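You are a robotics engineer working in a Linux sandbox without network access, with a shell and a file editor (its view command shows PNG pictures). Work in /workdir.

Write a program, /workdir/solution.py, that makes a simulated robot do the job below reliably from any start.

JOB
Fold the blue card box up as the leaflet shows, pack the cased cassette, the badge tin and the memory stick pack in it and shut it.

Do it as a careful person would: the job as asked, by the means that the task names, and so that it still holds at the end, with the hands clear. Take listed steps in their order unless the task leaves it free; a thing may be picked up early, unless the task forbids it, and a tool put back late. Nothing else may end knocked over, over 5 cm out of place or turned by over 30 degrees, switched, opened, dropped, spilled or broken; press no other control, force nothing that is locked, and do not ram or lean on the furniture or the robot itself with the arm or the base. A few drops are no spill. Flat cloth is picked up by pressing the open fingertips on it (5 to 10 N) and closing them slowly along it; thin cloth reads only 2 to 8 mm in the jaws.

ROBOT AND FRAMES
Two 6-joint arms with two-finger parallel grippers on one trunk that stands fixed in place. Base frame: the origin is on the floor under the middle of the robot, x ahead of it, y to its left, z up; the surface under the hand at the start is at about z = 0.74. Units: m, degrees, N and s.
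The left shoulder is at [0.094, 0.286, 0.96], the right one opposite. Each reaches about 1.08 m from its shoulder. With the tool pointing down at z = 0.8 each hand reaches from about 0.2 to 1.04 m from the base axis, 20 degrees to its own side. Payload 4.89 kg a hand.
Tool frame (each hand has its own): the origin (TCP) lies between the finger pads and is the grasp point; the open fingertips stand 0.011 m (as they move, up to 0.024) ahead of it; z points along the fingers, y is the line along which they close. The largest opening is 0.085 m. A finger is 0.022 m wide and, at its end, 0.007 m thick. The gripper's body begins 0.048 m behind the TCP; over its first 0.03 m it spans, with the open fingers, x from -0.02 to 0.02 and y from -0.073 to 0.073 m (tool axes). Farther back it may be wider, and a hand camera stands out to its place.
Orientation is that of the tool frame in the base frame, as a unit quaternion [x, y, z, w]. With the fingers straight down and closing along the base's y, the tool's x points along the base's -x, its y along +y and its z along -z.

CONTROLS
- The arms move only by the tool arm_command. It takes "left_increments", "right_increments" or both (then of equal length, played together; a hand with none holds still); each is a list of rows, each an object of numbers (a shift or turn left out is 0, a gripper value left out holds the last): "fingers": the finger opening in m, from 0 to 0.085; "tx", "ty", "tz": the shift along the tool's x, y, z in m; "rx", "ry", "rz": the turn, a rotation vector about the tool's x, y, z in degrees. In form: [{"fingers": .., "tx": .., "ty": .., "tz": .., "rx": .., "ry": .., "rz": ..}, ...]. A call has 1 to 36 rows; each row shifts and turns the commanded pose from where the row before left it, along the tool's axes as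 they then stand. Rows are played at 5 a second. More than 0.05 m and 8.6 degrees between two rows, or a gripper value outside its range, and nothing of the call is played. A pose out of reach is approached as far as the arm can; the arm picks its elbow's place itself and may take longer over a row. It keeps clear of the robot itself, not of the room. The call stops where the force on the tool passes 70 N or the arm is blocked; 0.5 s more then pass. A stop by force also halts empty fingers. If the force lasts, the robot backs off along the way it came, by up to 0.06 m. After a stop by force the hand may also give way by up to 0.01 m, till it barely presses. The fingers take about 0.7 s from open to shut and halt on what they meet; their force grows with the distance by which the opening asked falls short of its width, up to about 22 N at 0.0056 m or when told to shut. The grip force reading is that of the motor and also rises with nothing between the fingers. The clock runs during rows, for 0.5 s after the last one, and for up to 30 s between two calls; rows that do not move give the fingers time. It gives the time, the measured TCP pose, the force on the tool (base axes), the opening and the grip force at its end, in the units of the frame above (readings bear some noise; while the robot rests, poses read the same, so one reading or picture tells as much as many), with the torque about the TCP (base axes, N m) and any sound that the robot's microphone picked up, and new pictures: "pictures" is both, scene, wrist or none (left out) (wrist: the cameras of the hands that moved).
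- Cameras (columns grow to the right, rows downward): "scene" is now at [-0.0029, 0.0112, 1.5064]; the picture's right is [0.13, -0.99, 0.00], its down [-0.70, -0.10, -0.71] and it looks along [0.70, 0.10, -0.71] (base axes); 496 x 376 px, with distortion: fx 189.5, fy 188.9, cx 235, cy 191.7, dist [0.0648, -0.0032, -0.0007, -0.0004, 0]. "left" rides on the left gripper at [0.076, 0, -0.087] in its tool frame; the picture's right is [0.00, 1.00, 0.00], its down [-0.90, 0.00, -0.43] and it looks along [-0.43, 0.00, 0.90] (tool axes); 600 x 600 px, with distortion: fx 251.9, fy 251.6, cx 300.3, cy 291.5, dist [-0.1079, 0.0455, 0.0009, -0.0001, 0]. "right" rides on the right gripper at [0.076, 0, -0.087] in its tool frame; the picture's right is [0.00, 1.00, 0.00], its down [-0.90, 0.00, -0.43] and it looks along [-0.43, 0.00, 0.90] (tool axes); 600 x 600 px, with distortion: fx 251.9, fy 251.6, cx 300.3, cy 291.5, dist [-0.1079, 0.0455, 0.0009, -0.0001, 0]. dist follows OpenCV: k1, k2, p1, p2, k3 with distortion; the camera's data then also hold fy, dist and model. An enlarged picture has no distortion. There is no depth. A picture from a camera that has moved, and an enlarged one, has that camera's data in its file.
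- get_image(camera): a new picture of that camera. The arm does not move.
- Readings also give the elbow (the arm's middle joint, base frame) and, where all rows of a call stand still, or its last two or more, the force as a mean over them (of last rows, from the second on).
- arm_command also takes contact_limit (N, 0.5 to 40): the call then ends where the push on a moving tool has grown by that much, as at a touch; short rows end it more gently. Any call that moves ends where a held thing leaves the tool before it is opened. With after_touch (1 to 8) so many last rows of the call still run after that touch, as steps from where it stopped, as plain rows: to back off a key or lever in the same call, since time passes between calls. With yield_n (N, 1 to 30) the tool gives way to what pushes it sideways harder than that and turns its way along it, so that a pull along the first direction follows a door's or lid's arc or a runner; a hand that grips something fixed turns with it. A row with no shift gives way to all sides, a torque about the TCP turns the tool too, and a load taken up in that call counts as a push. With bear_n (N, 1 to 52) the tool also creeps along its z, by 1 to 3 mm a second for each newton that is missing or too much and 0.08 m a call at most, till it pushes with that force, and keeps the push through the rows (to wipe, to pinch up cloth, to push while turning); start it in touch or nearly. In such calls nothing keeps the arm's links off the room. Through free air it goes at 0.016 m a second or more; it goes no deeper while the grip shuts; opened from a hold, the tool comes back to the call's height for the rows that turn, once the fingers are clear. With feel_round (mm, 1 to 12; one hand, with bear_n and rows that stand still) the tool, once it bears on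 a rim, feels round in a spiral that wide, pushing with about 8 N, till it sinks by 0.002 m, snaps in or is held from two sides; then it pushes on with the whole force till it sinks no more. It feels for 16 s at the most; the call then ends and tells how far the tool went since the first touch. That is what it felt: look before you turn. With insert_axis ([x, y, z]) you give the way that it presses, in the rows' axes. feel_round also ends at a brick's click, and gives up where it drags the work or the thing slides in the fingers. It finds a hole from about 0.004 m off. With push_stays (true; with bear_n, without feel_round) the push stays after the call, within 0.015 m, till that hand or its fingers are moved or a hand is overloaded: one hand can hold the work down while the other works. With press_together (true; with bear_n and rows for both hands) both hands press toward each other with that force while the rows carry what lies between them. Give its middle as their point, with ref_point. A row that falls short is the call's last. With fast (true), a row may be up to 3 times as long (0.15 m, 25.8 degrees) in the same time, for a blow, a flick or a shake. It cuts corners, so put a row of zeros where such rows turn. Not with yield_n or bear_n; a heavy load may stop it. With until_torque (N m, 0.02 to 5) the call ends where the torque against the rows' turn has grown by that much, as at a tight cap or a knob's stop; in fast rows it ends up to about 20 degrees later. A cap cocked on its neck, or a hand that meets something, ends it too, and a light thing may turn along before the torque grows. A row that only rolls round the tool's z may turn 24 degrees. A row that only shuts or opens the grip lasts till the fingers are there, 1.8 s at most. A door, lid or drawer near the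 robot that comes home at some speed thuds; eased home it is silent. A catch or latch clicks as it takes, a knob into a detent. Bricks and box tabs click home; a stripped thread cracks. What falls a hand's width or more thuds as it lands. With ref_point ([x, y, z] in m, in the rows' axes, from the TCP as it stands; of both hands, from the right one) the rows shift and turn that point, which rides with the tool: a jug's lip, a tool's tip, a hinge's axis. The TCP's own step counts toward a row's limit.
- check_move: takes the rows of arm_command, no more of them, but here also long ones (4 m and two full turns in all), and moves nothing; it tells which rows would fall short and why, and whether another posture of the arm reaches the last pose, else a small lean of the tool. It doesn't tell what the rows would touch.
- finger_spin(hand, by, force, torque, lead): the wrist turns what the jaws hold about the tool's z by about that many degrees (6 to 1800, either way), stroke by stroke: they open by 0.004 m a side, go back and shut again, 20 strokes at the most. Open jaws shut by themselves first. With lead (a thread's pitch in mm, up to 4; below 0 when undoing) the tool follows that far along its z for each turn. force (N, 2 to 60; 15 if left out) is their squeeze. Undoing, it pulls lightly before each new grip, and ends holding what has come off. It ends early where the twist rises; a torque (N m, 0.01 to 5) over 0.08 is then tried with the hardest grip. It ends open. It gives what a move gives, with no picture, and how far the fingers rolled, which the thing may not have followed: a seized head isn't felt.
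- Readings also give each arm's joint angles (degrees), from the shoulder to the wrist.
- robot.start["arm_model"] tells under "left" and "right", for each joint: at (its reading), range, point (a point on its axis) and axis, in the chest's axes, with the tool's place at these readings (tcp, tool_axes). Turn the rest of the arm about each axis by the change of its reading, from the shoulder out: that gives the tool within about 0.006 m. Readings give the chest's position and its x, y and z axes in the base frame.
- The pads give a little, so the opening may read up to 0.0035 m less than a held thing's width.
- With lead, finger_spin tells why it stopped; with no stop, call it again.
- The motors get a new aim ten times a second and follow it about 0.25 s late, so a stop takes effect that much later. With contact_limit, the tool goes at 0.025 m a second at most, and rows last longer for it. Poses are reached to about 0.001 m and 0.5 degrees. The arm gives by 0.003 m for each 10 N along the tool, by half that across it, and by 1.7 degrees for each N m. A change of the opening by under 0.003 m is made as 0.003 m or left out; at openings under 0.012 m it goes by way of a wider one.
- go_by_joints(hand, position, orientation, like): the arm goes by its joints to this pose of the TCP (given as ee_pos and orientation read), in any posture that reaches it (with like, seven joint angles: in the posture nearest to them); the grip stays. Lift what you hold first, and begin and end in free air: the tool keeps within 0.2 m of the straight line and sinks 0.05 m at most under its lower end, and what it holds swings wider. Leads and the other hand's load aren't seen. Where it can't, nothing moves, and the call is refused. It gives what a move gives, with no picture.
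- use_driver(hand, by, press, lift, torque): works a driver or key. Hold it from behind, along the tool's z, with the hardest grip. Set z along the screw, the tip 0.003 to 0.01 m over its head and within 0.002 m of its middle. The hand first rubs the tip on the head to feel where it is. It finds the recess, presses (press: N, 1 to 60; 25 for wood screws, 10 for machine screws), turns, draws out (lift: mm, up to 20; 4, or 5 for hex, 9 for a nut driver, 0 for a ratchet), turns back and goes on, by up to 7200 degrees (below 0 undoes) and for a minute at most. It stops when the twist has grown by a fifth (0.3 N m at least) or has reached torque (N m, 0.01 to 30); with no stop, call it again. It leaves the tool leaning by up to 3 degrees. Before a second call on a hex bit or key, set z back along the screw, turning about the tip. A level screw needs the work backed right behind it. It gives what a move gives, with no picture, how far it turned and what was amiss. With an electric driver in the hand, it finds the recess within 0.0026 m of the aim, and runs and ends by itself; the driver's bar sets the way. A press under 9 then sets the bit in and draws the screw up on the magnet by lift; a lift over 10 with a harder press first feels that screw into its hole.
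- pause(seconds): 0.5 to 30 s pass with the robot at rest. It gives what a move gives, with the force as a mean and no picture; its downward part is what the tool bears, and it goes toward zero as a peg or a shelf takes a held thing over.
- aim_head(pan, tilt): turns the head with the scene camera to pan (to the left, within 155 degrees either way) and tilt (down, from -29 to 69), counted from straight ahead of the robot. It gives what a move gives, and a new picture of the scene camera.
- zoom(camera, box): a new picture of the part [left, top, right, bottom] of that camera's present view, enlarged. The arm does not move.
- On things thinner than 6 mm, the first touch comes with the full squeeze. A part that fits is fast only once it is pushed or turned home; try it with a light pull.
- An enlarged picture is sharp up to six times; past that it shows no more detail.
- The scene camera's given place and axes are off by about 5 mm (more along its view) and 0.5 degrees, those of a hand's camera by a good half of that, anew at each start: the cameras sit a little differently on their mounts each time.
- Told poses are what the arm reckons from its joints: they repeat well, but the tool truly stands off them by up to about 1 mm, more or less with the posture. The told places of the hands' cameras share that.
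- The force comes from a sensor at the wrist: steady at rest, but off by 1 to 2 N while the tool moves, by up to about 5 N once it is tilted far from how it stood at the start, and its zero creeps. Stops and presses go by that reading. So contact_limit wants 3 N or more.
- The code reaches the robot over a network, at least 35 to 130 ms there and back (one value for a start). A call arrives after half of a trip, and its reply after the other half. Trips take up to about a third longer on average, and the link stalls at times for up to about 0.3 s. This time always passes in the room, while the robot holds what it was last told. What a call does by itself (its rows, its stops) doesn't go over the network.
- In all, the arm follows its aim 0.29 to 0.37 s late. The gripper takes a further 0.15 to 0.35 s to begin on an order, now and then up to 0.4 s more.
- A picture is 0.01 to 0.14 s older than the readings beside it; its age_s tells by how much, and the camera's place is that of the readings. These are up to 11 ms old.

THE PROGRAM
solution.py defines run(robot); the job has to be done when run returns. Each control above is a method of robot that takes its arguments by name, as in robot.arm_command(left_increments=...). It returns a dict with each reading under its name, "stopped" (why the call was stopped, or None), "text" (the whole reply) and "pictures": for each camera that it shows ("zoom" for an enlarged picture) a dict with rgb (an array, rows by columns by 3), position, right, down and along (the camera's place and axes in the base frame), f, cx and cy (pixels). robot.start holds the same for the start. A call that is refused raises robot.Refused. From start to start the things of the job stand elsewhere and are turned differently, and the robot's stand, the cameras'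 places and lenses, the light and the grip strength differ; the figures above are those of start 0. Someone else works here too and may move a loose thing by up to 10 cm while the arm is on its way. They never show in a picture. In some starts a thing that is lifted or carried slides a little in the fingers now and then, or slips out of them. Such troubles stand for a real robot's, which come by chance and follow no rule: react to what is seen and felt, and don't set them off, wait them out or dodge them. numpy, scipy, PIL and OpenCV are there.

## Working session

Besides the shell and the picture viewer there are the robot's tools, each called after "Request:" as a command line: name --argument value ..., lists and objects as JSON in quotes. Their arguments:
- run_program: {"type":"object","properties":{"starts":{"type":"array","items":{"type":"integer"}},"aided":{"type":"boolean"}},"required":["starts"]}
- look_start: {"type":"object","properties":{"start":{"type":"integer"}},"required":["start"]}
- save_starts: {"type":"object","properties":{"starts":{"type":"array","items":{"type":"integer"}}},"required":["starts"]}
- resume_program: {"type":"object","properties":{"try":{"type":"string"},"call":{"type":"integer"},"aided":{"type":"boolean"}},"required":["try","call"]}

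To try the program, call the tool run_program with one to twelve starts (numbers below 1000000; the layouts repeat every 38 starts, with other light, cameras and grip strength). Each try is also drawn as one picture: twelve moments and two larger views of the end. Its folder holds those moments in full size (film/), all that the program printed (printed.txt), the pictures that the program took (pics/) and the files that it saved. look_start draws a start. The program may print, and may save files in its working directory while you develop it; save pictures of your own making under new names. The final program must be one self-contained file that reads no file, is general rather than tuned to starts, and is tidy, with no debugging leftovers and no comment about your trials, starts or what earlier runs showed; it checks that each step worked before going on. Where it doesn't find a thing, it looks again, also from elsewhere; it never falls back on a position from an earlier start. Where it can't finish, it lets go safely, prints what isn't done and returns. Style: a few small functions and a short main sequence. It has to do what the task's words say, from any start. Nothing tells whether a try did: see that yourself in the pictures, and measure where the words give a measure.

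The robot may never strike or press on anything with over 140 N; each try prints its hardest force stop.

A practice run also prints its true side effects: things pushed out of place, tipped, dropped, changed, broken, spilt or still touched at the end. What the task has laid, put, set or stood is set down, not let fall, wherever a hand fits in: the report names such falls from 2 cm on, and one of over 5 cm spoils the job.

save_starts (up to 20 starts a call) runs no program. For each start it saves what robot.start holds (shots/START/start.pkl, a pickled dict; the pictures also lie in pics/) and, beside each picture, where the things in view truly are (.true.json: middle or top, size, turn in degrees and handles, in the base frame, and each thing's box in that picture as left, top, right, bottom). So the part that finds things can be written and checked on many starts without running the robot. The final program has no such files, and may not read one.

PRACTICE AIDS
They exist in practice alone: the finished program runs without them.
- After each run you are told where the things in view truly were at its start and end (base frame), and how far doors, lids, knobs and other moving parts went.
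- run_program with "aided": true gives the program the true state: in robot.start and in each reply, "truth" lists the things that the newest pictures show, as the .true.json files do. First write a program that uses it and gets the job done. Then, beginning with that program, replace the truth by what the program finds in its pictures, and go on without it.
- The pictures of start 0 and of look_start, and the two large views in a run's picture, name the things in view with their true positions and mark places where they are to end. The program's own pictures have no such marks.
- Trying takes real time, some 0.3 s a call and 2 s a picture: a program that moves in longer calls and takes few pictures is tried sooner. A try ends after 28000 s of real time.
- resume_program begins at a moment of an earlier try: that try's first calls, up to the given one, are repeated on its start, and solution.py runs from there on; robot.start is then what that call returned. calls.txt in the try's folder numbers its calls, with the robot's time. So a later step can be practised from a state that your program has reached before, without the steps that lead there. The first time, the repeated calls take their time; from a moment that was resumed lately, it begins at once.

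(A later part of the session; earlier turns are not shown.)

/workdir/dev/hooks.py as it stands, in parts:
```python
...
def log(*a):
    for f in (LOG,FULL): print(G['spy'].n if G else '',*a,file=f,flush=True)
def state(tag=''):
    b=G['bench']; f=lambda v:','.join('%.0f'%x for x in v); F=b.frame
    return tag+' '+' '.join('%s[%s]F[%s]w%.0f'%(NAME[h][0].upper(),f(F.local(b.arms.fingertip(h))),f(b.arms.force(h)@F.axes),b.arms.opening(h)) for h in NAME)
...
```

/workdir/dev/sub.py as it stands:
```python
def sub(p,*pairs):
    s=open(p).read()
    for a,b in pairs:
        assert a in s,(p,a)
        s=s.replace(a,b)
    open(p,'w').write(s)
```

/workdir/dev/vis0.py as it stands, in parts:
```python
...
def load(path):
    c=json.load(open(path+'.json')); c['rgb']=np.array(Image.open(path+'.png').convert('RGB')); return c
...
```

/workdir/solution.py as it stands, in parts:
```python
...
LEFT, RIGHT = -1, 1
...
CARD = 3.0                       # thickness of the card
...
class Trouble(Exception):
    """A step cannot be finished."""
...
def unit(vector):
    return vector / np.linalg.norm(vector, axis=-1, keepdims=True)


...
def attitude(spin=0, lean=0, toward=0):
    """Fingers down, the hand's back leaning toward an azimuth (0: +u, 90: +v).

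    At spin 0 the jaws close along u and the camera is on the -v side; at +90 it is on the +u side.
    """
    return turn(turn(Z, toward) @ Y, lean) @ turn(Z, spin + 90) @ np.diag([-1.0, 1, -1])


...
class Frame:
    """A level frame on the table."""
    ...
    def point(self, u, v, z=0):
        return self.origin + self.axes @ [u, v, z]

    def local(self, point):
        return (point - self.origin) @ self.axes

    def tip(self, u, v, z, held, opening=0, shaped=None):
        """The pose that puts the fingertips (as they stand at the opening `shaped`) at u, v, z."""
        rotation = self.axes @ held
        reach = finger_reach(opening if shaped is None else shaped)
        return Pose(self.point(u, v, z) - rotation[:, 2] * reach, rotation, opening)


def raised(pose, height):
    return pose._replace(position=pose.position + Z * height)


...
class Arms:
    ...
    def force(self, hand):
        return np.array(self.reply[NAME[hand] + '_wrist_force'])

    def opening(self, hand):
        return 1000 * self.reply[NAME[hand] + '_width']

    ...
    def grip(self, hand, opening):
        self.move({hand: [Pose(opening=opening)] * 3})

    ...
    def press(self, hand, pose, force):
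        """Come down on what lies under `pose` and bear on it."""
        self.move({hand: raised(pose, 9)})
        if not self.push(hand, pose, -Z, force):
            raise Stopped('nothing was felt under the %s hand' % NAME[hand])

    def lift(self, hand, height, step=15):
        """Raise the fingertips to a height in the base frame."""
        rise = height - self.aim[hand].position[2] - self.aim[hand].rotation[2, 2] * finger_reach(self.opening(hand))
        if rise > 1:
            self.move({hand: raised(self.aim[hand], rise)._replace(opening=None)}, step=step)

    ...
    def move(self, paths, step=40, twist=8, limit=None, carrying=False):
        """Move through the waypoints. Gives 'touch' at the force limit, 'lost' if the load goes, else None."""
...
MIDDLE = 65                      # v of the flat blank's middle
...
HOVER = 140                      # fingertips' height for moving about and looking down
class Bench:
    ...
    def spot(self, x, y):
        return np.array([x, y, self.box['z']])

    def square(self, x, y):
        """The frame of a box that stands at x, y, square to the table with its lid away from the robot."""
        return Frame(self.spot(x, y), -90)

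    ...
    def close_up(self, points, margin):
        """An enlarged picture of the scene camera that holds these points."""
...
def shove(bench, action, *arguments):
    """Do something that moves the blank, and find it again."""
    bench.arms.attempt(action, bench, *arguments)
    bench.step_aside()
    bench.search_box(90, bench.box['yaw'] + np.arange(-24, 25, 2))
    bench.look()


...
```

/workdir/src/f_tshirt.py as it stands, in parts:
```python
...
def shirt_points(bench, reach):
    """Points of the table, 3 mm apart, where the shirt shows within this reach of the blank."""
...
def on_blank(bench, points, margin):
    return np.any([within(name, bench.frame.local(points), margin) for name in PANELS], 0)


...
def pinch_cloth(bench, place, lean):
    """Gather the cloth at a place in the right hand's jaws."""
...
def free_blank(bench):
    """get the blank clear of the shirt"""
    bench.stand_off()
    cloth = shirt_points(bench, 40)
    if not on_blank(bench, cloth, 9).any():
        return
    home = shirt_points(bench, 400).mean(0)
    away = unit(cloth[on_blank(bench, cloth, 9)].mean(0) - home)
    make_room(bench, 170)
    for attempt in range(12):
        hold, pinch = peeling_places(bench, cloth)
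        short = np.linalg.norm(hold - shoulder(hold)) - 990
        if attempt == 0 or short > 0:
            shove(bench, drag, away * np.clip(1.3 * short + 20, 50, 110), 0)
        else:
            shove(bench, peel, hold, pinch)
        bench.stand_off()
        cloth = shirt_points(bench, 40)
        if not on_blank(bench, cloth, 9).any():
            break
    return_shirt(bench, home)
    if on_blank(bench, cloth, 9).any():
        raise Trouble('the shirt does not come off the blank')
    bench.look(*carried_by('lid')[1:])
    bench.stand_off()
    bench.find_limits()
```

```bash
cd /workdir; python3 - <<'E'
from PIL import Image, ImageDraw
import glob
f=sorted(glob.glob('runs/103_start22/film/*'))
print(f)
W=Image.new('RGB',(1600,1200))
for i,p in enumerate(f[6:10]):
    im=Image.open(p).convert('RGB').crop((280,130,520,310)).resize((800,600),Image.LANCZOS)
    ImageDraw.Draw(im).text((5,5),p,fill='yellow')
    W.paste(im,(i%2*800,i//2*600))
W.save('/tmp/f22.png')
L=[l.split() for l in open('runs/103_start22/calls.txt')]
t0=0;out=''
for l in L:
    n,t,k=int(l[0]),float(l[1]),l[3]
    if n>95: out+=('\n%d@%.0f Z '%(n,t) if k=='zoom' else '%.1f '%(t-t0))
    t0=t
print(out)
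E
ls -l --time-style=full-iso runs/103_start22/pics/*zoom.png | awk '{print $7,$9}' | cut -c1-8,19- | sed -n '1p;15,50p'
```

```text
['runs/103_start22/film/00_0s.png', 'runs/103_start22/film/01_35s.png', 'runs/103_start22/film/02_65s.png', 'runs/103_start22/film/03_103s.png', 'runs/103_start22/film/04_148s.png', 'runs/103_start22/film/05_186s.png', 'runs/103_start22/film/06_266s.png', 'runs/103_start22/film/07_332s.png', 'runs/103_start22/film/08_468s.png', 'runs/103_start22/film/09_646s.png', 'runs/103_start22/film/10_692s.png', 'runs/103_start22/film/11_704s.png']
1.8 1.1 1.3 3.2 
100@189 Z 1.1 
102@190 Z 3.4 
104@194 Z 4.8 2.0 1.3 0.8 1.7 3.9 
111@208 Z 1.2 
113@210 Z 3.2 
115@213 Z 4.3 4.1 4.3 1.3 1.2 1.1 5.0 1.5 2.1 1.0 0.9 0.9 1.6 1.3 1.2 1.3 2.1 1.2 1.3 1.3 1.2 1.3 1.2 1.3 1.3 1.2 6.9 3.3 2.3 2.4 1.7 4.5 
148@281 Z 1.3 
150@282 Z 3.2 
152@285 Z 3.7 4.1 4.4 1.3 1.3 1.0 5.7 1.7 2.0 1.1 0.9 0.8 0.9 1.6 1.3 1.2 1.3 1.3 1.2 1.3 1.3 1.2 1.3 1.3 1.3 2.6 1.6 2.5 3.7 
182@340 Z 1.2 
184@342 Z 3.3 
186@345 Z 3.5 4.1 3.5 1.2 1.3 1.0 5.9 1.5 2.1 0.8 0.9 2.3 1.3 1.2 1.3 1.3 1.2 1.3 1.3 1.2 1.3 1.3 1.2 1.3 1.2 6.9 2.8 2.3 2.3 2.5 4.5 
218@411 Z 1.1 
220@412 Z 3.4 
222@416 Z 3.6 4.0 4.1 1.3 1.3 1.1 5.0 1.5 2.0 1.1 0.9 0.8 0.9 1.5 1.2 1.9 1.3 1.2 1.3 1.3 1.2 1.3 1.3 1.2 1.3 1.2 1.3 6.9 2.7 2.2 2.7 1.7 3.6 
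256@482 Z 1.0 
258@483 Z 3.3 
260@486 Z 3.6 4.1 3.6 1.2 1.3 1.0 5.3 1.5 2.1 1.1 0.8 0.9 1.5 1.2 1.3 1.2 1.9 1.3 1.2 1.3 1.3 1.3 1.2 1.3 1.2 1.3 6.9 2.7 2.3 2.5 1.6 3.7 
293@551 Z 1.2 
295@552 Z 3.2 
297@555 Z 3.6 4.0 4.0 1.2 1.3 1.1 5.9 2.4 2.0 1.1 0.9 0.8 1.5 1.2 1.3 1.3 1.2 1.3 1.2 2.0 1.2 1.3 1.2 1.3 1.3 1.2 2.5 2.6 1.0 1.7 3.5 
329@613 Z 1.1 
331@614 Z 3.3 
333@618 Z 3.5 4.4 3.0 1.3 1.3 1.0 5.9 1.7 2.0 1.1 0.9 0.8 1.5 1.2 1.3 1.3 1.2 1.3 1.3 1.2 1.3 1.8 1.3 1.3 1.2 1.3 6.9 3.0 3.1 3.5 1.7 4.3 
366@686 Z 1.9 
368@688 Z 3.6 1.1 
371@693 Z 
372@694 Z 1.1 1.2 
375@696 Z 
376@697 Z 1.1 1.2 
379@699 Z 
380@700 Z 1.6 1.3 0.9 
00:00:00 runs/103_start22/pics/003_zoom.png
00:00:00 runs/103_start22/pics/086_zoom.png
00:00:00 runs/103_start22/pics/103_zoom.png
00:00:00 runs/103_start22/pics/105_zoom.png
00:00:00 runs/103_start22/pics/110_zoom.png
00:00:00 runs/103_start22/pics/114_zoom.png
00:00:00 runs/103_start22/pics/125_zoom.png
00:00:00 runs/103_start22/pics/127_zoom.png
00:00:00 runs/103_start22/pics/129_zoom.png
00:00:00 runs/103_start22/pics/137_zoom.png
00:00:00 runs/103_start22/pics/140_zoom.png
00:00:00 runs/103_start22/pics/142_zoom.png
00:00:00 runs/103_start22/pics/180_zoom.png
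00:00:00 runs/103_start22/pics/182_zoom.png
00:00:00 runs/103_start22/pics/184_zoom.png
00:00:00 runs/103_start22/pics/217_zoom.png
00:00:00 runs/103_start22/pics/219_zoom.png
00:00:00 runs/103_start22/pics/221_zoom.png
00:00:00 runs/103_start22/pics/256_zoom.png
00:00:00 runs/103_start22/pics/258_zoom.png
00:00:00 runs/103_start22/pics/260_zoom.png
00:00:00 runs/103_start22/pics/297_zoom.png
00:00:00 runs/103_start22/pics/299_zoom.png
00:00:00 runs/103_start22/pics/301_zoom.png
00:00:00 runs/103_start22/pics/337_zoom.png
00:00:00 runs/103_start22/pics/339_zoom.png
00:00:00 runs/103_start22/pics/341_zoom.png
00:00:00 runs/103_start22/pics/375_zoom.png
00:00:00 runs/103_start22/pics/377_zoom.png
00:00:00 runs/103_start22/pics/379_zoom.png
00:00:00 runs/103_start22/pics/414_zoom.png
00:00:00 runs/103_start22/pics/416_zoom.png
00:00:00 runs/103_start22/pics/419_zoom.png
00:00:00 runs/103_start22/pics/420_zoom.png
00:00:00 runs/103_start22/pics/423_zoom.png
00:00:00 runs/103_start22/pics/424_zoom.png
00:00:00 runs/103_start22/pics/427_zoom.png
```

View /tmp/f22.png

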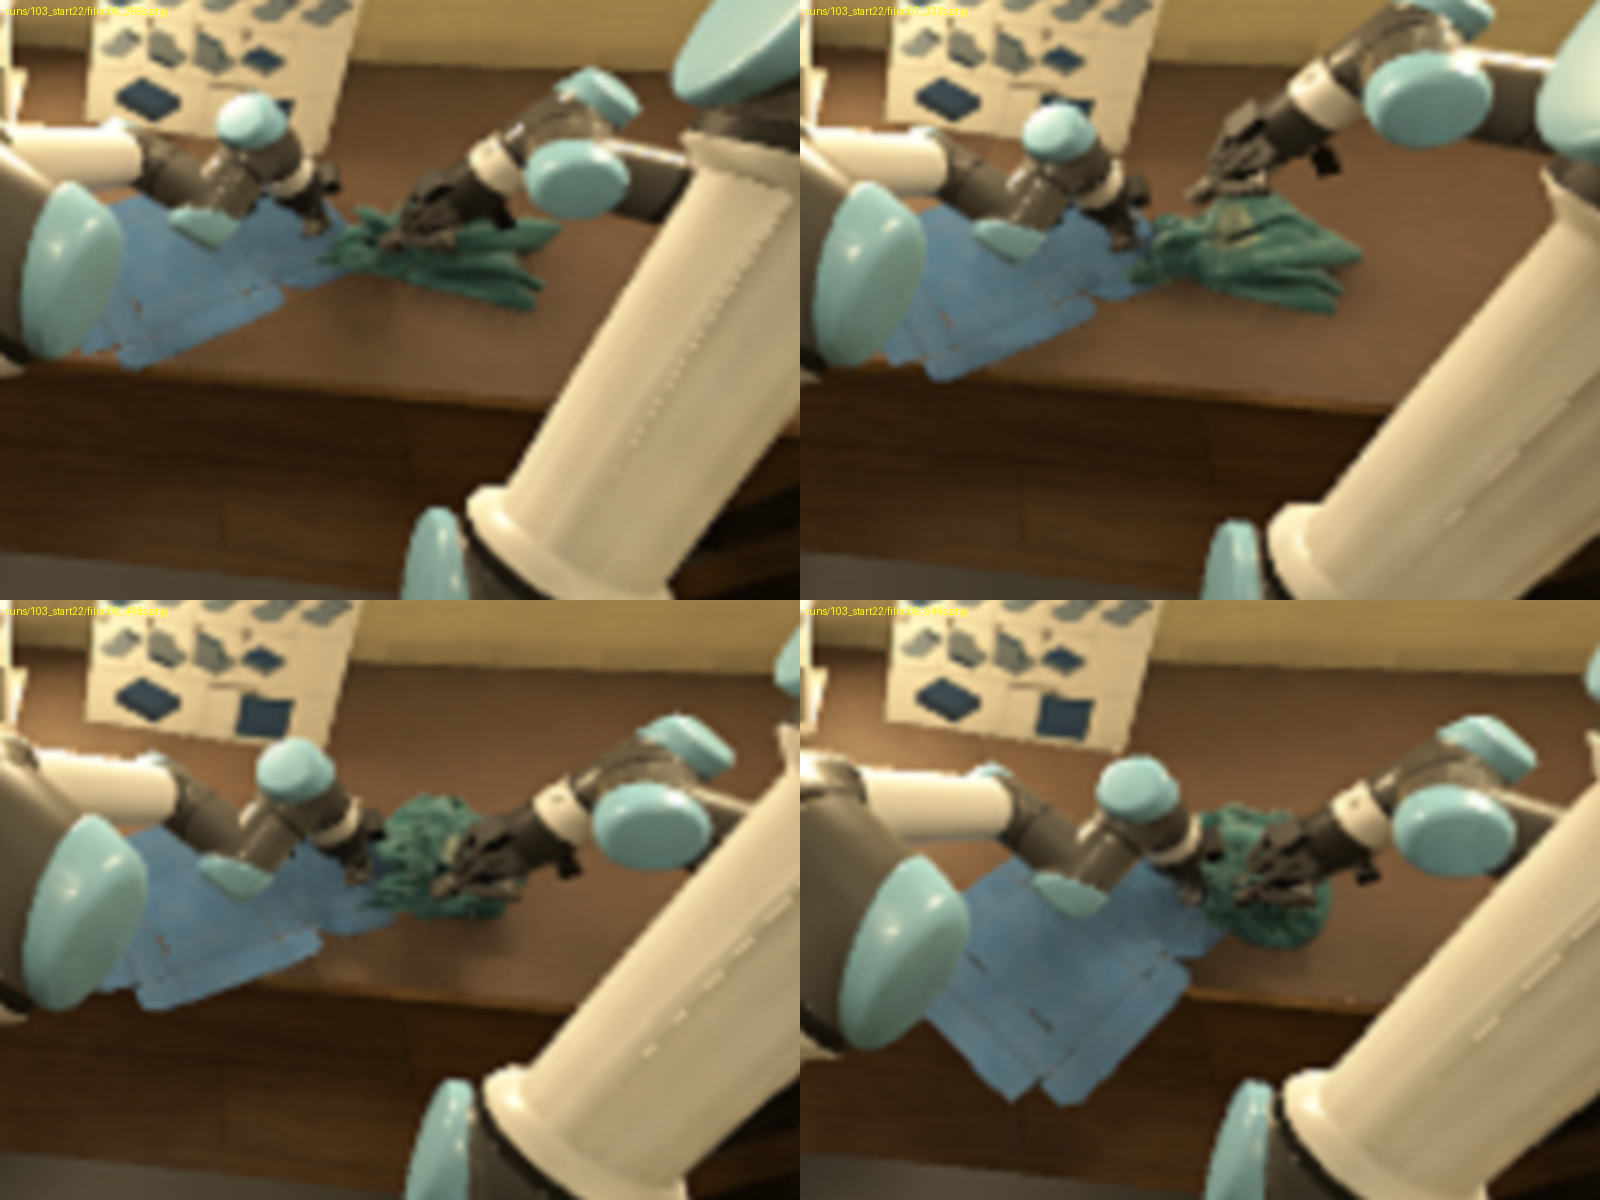

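```bash
cd /workdir; cat dev/mk.py dev/final.sh; cat dev/exp_log_full.py; cat dev/sub.py
```

```text
import sys,glob,pickle,base64
# mk.py step1,step2,... [runno]   (with runno: resume before step1)
ALL='survey free_blank make_room bring_blank fold_sides fold_ears crease_inner_wall fold_front fold_back fold_lid_flaps pack_things shut_lid'.split()
a=sys.argv[1]
if ':' in a:
    i,j=a.split(':'); todo=ALL[ALL.index(i) if i else 0:ALL.index(j)+1 if j else None]
    if j and j!=ALL[-1]: nxt=ALL[ALL.index(j)+1]; todo=todo+[nxt+'?']
else: todo=a.split(',')
src=''.join(open(f).read() for f in sorted(glob.glob('/workdir/src/[a-y]_*.py')))
n,st=0,''
if len(sys.argv)>2:
    r,_,s=sys.argv[2].partition('_'); d=glob.glob('/workdir/runs/%03d_start%s'%(int(r),s or '*'))[0]
    n,S=pickle.load(open(d+'/state_%s.pkl'%(sys.argv[3] if len(sys.argv)>3 else todo[0]),'rb')); st=base64.b64encode(pickle.dumps(S)).decode(); print('resume',d.split('/')[-1],'call',n)
extra=''
if todo[-1].endswith('?'):
    todo[-1]=todo[-1][:-1]; extra='\ndef %s(b): pass\n'%todo[-1]
import os
ex=open('/workdir/dev/exp.py').read() if os.environ.get('EXP') else ''
open('/workdir/solution.py','w').write(src+'\nCALL0=%d\nSTATE=%r\nTODO=%r\n'%(n,st,todo)+open('/workdir/dev/hooks.py').read()+ex+extra)
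#!/bin/bash
cd /workdir; cat src/[a-z]_*.py > solution.py; python3 -m py_compile solution.py && wc -l solution.py; python3 -m pyflakes solution.py 2>/dev/null
def cardmap(b,view,name,z=4):
    F=b.frame; us,vs=np.arange(-260,140,0.5),np.arange(400,60,-0.5)
    P=F.origin+np.stack(np.broadcast_arrays(us[None],vs[:,None],z),-1)@F.axes.T
    im=np.uint8(np.clip(sample(view.picture['rgb'],view.project(P)),0,255))
    for _,o in PANELS.values(): cv2.polylines(im,[np.int32(np.column_stack([(o[:,0]+260)*2,(400-o[:,1])*2]))],True,(255,255,0),1)
    cv2.imwrite('map_%s.png'%name,im[...,::-1])
def _sp(r,b,reach):
    if reach>100: return log('teal',len(r),r.mean(0)[:2])
    c=r[on_blank(b,r,9)]; log('caught',len(c),b.frame.local(c).mean(0)[:2] if len(c) else '')
    CM.append('c%d'%len(CM)); cardmap(b,G['view'],CM[-1]); cv2.imwrite('cards.png',np.hstack([cv2.resize(cv2.imread('map_%s.png'%n),(240,204),interpolation=cv2.INTER_AREA) for n in CM[-16:]]))
wrap(globals(),'shirt_points',_sp)
wrap(globals(),'drag',lambda r,b,s,w:log('drag',s[:2],round(w)))
wrap(globals(),'peel',lambda r,b,h,p:log('peel',b.frame.local(h)[:2],b.frame.local(p)[:2]))
CM=[]
def sub(p,*pairs):
    s=open(p).read()
    for a,b in pairs:
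        assert a in s,(p,a)
        s=s.replace(a,b)
    open(p,'w').write(s)
```

Request:
save_starts --starts '[22,60,98,136,174,212]'

```text
shots/22: start.pkl, pics/000_scene.true.json, pics/000_right.true.json, pics/000_left.true.json
shots/60: start.pkl, pics/000_scene.true.json, pics/000_right.true.json, pics/000_left.true.json
shots/98: start.pkl, pics/000_scene.true.json, pics/000_right.true.json, pics/000_left.true.json
shots/136: start.pkl, pics/000_scene.true.json, pics/000_right.true.json, pics/000_left.true.json
shots/174: start.pkl, pics/000_scene.true.json, pics/000_right.true.json, pics/000_left.true.json
shots/212: start.pkl, pics/000_scene.true.json, pics/000_right.true.json, pics/000_left.true.json
```

```bash
cd /workdir; cat dev/hooks.py; python3 - <<'E'
import pickle
for s in (22,60,98,136,174,212):
    d=pickle.load(open(f'shots/{s}/start.pkl','rb')); p=d['pictures']['scene']; print(s,p['f'],p['cx'],p['cy'])
E
cat src/b_model.py | head -60
```

```text
# ---- dev only
import sys, pickle, base64, time, functools
np.set_printoptions(precision=1, suppress=True, linewidth=200)
SHORT=lambda n:''.join(w[0] for w in n.split()) if ' ' in n else n
class Spy:
    def __init__(s,robot): s.r=robot; s.start=robot.start; s.Refused=robot.Refused; s.n=CALL0; s.T={}; s.t=0
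    def __getattr__(s,k):
        def call(**kw):
            r=getattr(s.r,k)(**kw); s.n+=1; s.t=r.get('time_s',s.t)
            if 'truth' in r and r.get('pictures'): s.T={t['name']:t for t in r['truth']}
            if r.get('stopped') and 'as much as was asked' not in r['stopped']: log('  STOP',r['stopped'][:90])
            for l in r['text'].split('\n'):
                if l.startswith('heard'): log('  ',l)
                elif k=='arm_command' and not r.get('stopped') and l.strip() and not l.startswith(('left_','right_','time_s','chest','head pan','stops so','left joints','right joints','stopped','truth')): log('  NOTE',l[:200])
            return r
        return call
LOG=open('log.txt','w'); FULL=open('full.txt','w'); G={}
def log(*a):
    for f in (LOG,FULL): print(G['spy'].n if G else '',*a,file=f,flush=True)
def state(tag=''):
    b=G['bench']; f=lambda v:','.join('%.0f'%x for x in v); F=b.frame
    return tag+' '+' '.join('%s[%s]F[%s]w%.0f'%(NAME[h][0].upper(),f(F.local(b.arms.fingertip(h))),f(b.arms.force(h)@F.axes),b.arms.opening(h)) for h in NAME)
def truth_line(b):
    T=G['spy'].T; t=T.get('blue card box'); x=b.box
    s='%.1f,%.1f,%.1f'%(x['x'],x['y'],x['yaw'])
    if t: s+=' T(%d,%d,%d,%d)'%(round(t['centre'][0]*1000),round(t['centre'][1]*1000),t['yaw'],t['tilt'])
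    for n in PANELS:
        u=T.get('blue card box '+n.replace('wing','lid wing').replace('flap','lid flap')); tv=u['now'] if u else None
        if n in G.get('cr',()) or (tv is not None and abs(tv-x[n])>4): s+=' %s=%.0f'%(SHORT(n),x[n])+('/%.0f'%tv if tv is not None else '')
    return s
def peek(tag):
    b=G['bench']; b.close_up(panel_corners(b.box),50); T=G['spy'].T; t=T.get('blue card box')
    log(state(tag),'|',t and '%d,%d,%d,%d'%(round(t['centre'][0]*1000),round(t['centre'][1]*1000),t['yaw'],t['tilt']),*['%s=%.0f'%(SHORT(n[14:]),u['now']) for n,u in sorted(T.items()) if n.startswith('blue card box ') and 'now' in u and (not G.get('show') or SHORT(n[14:]) in G['show'])])
def wrap(owner,name,after):
    fn=owner[name] if isinstance(owner,dict) else getattr(owner,name)
    @functools.wraps(fn)
    def w(*a,**k):
        r=fn(*a,**k); after(r,*a,**k); return r
    owner.__setitem__(name,w) if isinstance(owner,dict) else setattr(owner,name,w)
def _ag(r,*a,**k): G['ag']=r
wrap(globals(),'agreement',_ag)
_meas=Bench.measure; _cu=Bench.close_up
def _cu2(b,*a): G['view']=_cu(b,*a); return G['view']
Bench.close_up=_cu2
def _meas2(b,cr,reaches):
    before=dict(b.box); r=_meas(b,cr,reaches)
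    if cr or not r: pickle.dump((G['view'].picture,dict(b.mounts),before,cr,reaches,G['spy'].T),open('m%03d.pkl'%G['spy'].n,'wb'))
    return r
Bench.measure=_meas2
def _m(r,b,cr,*a): G['cr']=cr; log('look' if r else 'LOOK FAILED','%.2f'%(G['ag'][0]/max(G['ag'][1],1)),truth_line(b))
wrap(Bench,'measure',_m)
wrap(Bench,'calibrate',lambda r,b:log('calibrated',truth_line(b),b.mounts['scene'],b.mounts['left'],'z %.1f'%b.box['z']))
wrap(Bench,'find_edge',lambda r,b:log('edge',b.edge))
def _s(r,b,name,place,*a):
    t=G['spy'].T.get(name); log('above',name[:5],r and '%.2f %s %s %.0f'%(r.score,r.size,r.place[:2],r.yaw),'T',t and (np.array(t['centre'])*1000,t['yaw'],t['tilt']),'' if r else place)
wrap(Bench,'seen_from_above',_s)
wrap(Arms,'move',lambda r,a,*x,**k:print(G['spy'].n,state(sys._getframe(2).f_code.co_name+':%d'%sys._getframe(2).f_lineno),r or '',file=FULL,flush=True))
wrap(globals(),'pick_up',lambda r,b,t,*a:log('pick',r,'w%.1f'%b.arms.opening(LEFT)))
def run(robot):
    import traceback
    G['spy']=spy=Spy(robot); G['bench']=b=Bench(spy)
    steps=[globals()[n] for n in TODO]
    if STATE:
        S=pickle.loads(base64.b64decode(STATE)); pic=S.pop('pic'); b.arms.aim=S.pop('aim'); b.arms.aim={h:Pose(*p) for h,p in b.arms.aim.items()}; b.slack=PLACE; b.__dict__.update(S); b.scene=View({**pic,'rgb':np.zeros((376,496,3),np.uint8)},'scene',b.mounts)
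    for st in steps:
        log('==',st.__name__,'t=%.0f'%spy.t)
        if b.scene: pickle.dump((spy.n,{**{k:v for k,v in b.__dict__.items() if k not in('robot','arms','scene')},'pic':{k:v for k,v in b.scene.picture.items() if k!='rgb'},'aim':{h:tuple(p) for h,p in b.arms.aim.items()}}),open('state_%s.pkl'%st.__name__,'wb'))
        try: st(b)
        except Exception as e:
            log('FAILED',traceback.format_exc()[-700:]); print('FAILED in',st.__name__,repr(e)); return
    if 'shut_lid' in TODO: let_go(b)
    log('done t=%.0f'%spy.t)
def stop(b): pass
wrap(Bench,'find_limits',lambda r,b:log('limits',b.right_limit,b.back_limit,b.back_limit-b.edge))

def let_go(bench):
    """Set down what the left hand may hold, loosen both grips and take the hands away."""
    arms = bench.arms
    arms.take_stock()
    if arms.opening(LEFT) > 10 and arms.reply['left_gripper_force'] > 10:
        arms.move({LEFT: raised(arms.aim[LEFT], bench.box['z'] - arms.fingertip(LEFT)[2])}, step=2, limit=4)
    for hand in NAME:
        arms.grip(hand, arms.opening(hand) + 12)
    bench.stand_off()


22 182.2 235.0 191.7
60 182.8 235.0 191.7
98 255.1 235.0 191.7
136 180.5 235.0 191.7
174 229.9 235.0 191.7
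212 185.4 235.0 191.7


# ------------------------------------------------------------------ the blank, as the leaflet draws it

def both_ways(half):
    """A panel that is symmetric about v, from its right half; its first edge is its hinge."""
    return [(-half[0][0], half[0][1])] + half + [(-u, v) for u, v in half[:0:-1]]


def blank_panels():
    """For each panel its parent and its flat outline, which begins with the hinge."""
    panels = {
        'base': (None, both_ways([(96.5, -76.5), (96.5, 76.5)])),
        'front wall': ('base', both_ways([(98.7, -76.5), (98.7, -122)])),
        'wall top': ('front wall', both_ways([(94.5, -122), (94.5, -128.3)])),
        'inner wall': ('wall top', both_ways([(94.5, -128.3), (91.5, -172.5)])),
        'back wall': ('base', both_ways([(97.5, 76.5), (97.5, 122.3)])),
        'lid': ('back wall', both_ways([(93.3, 122.3), (93.3, 265.5)])),
        'flap': ('lid', both_ways([(87.7, 265.5), (77, 303.3)]))}
    for s, name in NAME.items():
        for part, parent, outline in (
                ('side', 'base', [(96.5, -73.5), (96.5, 73.5), (142, 73.5), (142, -73.5)]),
                ('front ear', name + ' side',
                 [(100.5, -73.5), (140.7, -73.5), (140.7, -112), (130.5, -132.5), (100.5, -132.5)]),
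                ('back ear', name + ' side',
                 [(100.5, 73.5), (140.7, 73.5), (140.7, 105), (130.5, 125.5), (100.5, 125.5)]),
                ('wing', 'lid', [(93.3, 128), (93.3, 259), (130.3, 245), (130.3, 169), (125, 158),
                                 (117, 144), (108, 135), (100, 130)])):
            panels[f'{name} {part}'] = parent, [(s * u, v) for u, v in outline]
    return {name: (parent, np.array([(u, v, CARD / 2) for u, v in outline]))
            for name, (parent, outline) in panels.items()}


def outward(outline):
    """The outward normals of a convex outline's edges."""
    normals = unit(np.cross(np.roll(outline, -1, 0) - outline, Z))
    return normals * np.sign(normals[0] @ (outline[0] - outline.mean(0)))


def within(name, points, margin=0):
    return (points @ NORMALS[name].T < (PANELS[name][1] * NORMALS[name]).sum(1) + margin).all(1)


def border_samples():
    """Points along every panel's border: panel, place, outward normal, and whether it is a cut edge."""
    samples = [(name, a + (b - a) * t, normal) for name, (_, outline) in PANELS.items()
               for a, b, normal in zip(outline, np.roll(outline, -1, 0), NORMALS[name])
               for t in np.linspace(0, 1, int(np.linalg.norm(b - a) / 5) + 2)[1:-1]]
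    names, points, normals = map(np.array, zip(*samples))
    cut = ~np.any([within(name, points + normals) for name in PANELS], 0)
    return names, points + 0.7 * normals * ~cut[:, None], normals, cut


PANELS = blank_panels()
NORMALS = {name: outward(outline) for name, (_, outline) in PANELS.items()}
OWNER, BORDER, BORDER_NORMAL, IS_CUT = border_samples()
MIDDLE = 65                      # v of the flat blank's middle
RIM = 47.5                       # height of the folded walls
```

```bash
cd /workdir; cp -r src dev/src_103; python3 - <<'E'
import sys; sys.path.insert(0,'dev')
from sub import sub
sub('src/f_tshirt.py',('''        if attempt == 0 or short > 0:
            shove(bench, drag, away * np.clip(1.3 * short + 20, 50, 110), 0)
''','''        overhang = bench.edge + 90 - min(bench.frame.point(0, v)[0] for v in (0, MIDDLE))
        if attempt == 0 or short > 0:
            shift = away * np.clip(1.3 * short + 20, 50, 110)
            shove(bench, drag, shift + X * max(0, overhang - shift[0]), 0)
        elif overhang > 30:
            shove(bench, drag, X * (overhang + 10), 0)
'''))
E
cp dev/exp_log_full.py dev/exp.py; cat >> dev/exp.py <<'E'
def variant(b): return {182.2:'A',182.8:'B',255.1:'C',180.5:'D',229.9:'E',185.4:'F'}.get(round(b.robot.start['pictures']['scene']['f'],1),'A')
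def make_room(bench,beside=0): pass
def return_shirt(bench,home): log('shirt off by',np.linalg.norm(home-shirt_points(bench,400).mean(0)))
_pp=peeling_places
def peeling_places(bench, cloth):
    v=variant(bench)
    G['out']=unit(_pp(bench,cloth)[1]-cloth[on_blank(bench,cloth,9)].mean(0))
    if v not in 'BE': return _pp(bench,cloth)
    c=cloth[on_blank(bench,cloth,-3)]
    if len(c)<20: return _pp(bench,cloth)
    if v=='E':
        c=c[np.argsort(c@G['out'])[:70]]
    pinch=c.mean(0)
    holds = [(bench.frame.point(u, v), abs(u)) for u in range(-60, 61, 5) for v in range(-145, 281, 5)]
    return min(holds, key=lambda hold: np.linalg.norm(hold[0] - pinch) + hold[1] / 2 + 1000 * (
        hold[0][1] < pinch[1] + 35 or np.linalg.norm(cloth - hold[0], axis=1).min() < 16))[0], pinch
NP=[0]
def peel(bench, hold, pinch):
    NP[0]+=1
    if NP[0]>3: raise Trouble('enough')
    v=variant(bench); out=G['out']
    log('variant',v,'hold',bench.frame.local(hold)[:2],'pinch',bench.frame.local(pinch)[:2],'out',out[:2])
    arms, frame, held = bench.arms, bench.square(*pinch[:2]), attitude(90, 25, 0)
    hold = bench.square(*hold[:2]).tip(8, -3, CARD + 5, attitude(-90, 35, 200))
    pinch_cloth(bench, pinch+Z*(3 if v in 'BE' else 0), 15) if v not in 'BE' else pinch_on(bench,pinch)
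    arms.move({RIGHT: frame.tip(10, 0, 25, held)}, step=8)
    arms.move({LEFT: hold._replace(position=hold.position + [0, 70, 110])})
    arms.press(LEFT, hold, 35)
    o=frame.local(pinch+out)
    def at(d,z): return frame.tip(o[0]*d,o[1]*d,z,held)
    path={'A':[(0,z) for z in range(35,260,10)],'B':[(0,z) for z in range(35,200,10)],
          'C':[(d,35) for d in range(10,200,10)],'D':[(0,z) for z in range(35,260,10)],
          'E':[(d,40+d/3) for d in range(0,200,10)],'F':[(d,30+d) for d in range(7,170,7)]}[v]
    tr=[]
    for d,z in path:
        arms.move({RIGHT: at(d,z)}, step=4)
        f=np.linalg.norm(arms.force(RIGHT)); tr.append('%.0f/%.0f/w%.0f'%(f,np.linalg.norm(arms.force(LEFT)),arms.opening(RIGHT)))
        if f > (45 if v=='D' else 30) or np.linalg.norm(arms.force(LEFT)) > 60:
            break
        if len(tr)==5: bench.close_up([pinch,pinch+Z*100],130); log('pic')
    log(' '.join(tr)); bench.close_up([pinch,pinch+Z*100],130); log('pic')
    arms.move({RIGHT: at(max(d,z/3)*0.7, 25)}, step=8, limit=20)
    arms.grip(RIGHT, 60)
    arms.lift(RIGHT, bench.box['z'] + HOVER)
    log(state('released')); bench.close_up([pinch,pinch+Z*100],130); log('pic')
    arms.move({LEFT: raised(hold, 8)}, step=3)
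def pinch_on(bench, place):
    arms, frame = bench.arms, Frame(bench.spot(*place[:2])+Z*CARD,-90)
    def jaws(z, opening=None):
        return frame.tip(0, 0, z, attitude(90, 15, 0), opening, 0)
    arms.move({RIGHT: [jaws(160, 70), jaws(80)]})
    arms.move({RIGHT: jaws(-2)}, step=5, limit=14)
    arms.move({RIGHT: [jaws(5 - opening / 11, opening) for opening in range(60, -1, -10)]})
    arms.grip(RIGHT, 0)
    arms.move({RIGHT: jaws(20)}, step=5)
E
EXP=1 python3 dev/mk.py survey,free_blank; python3 -m py_compile solution.py
```

```text
(no output)
```

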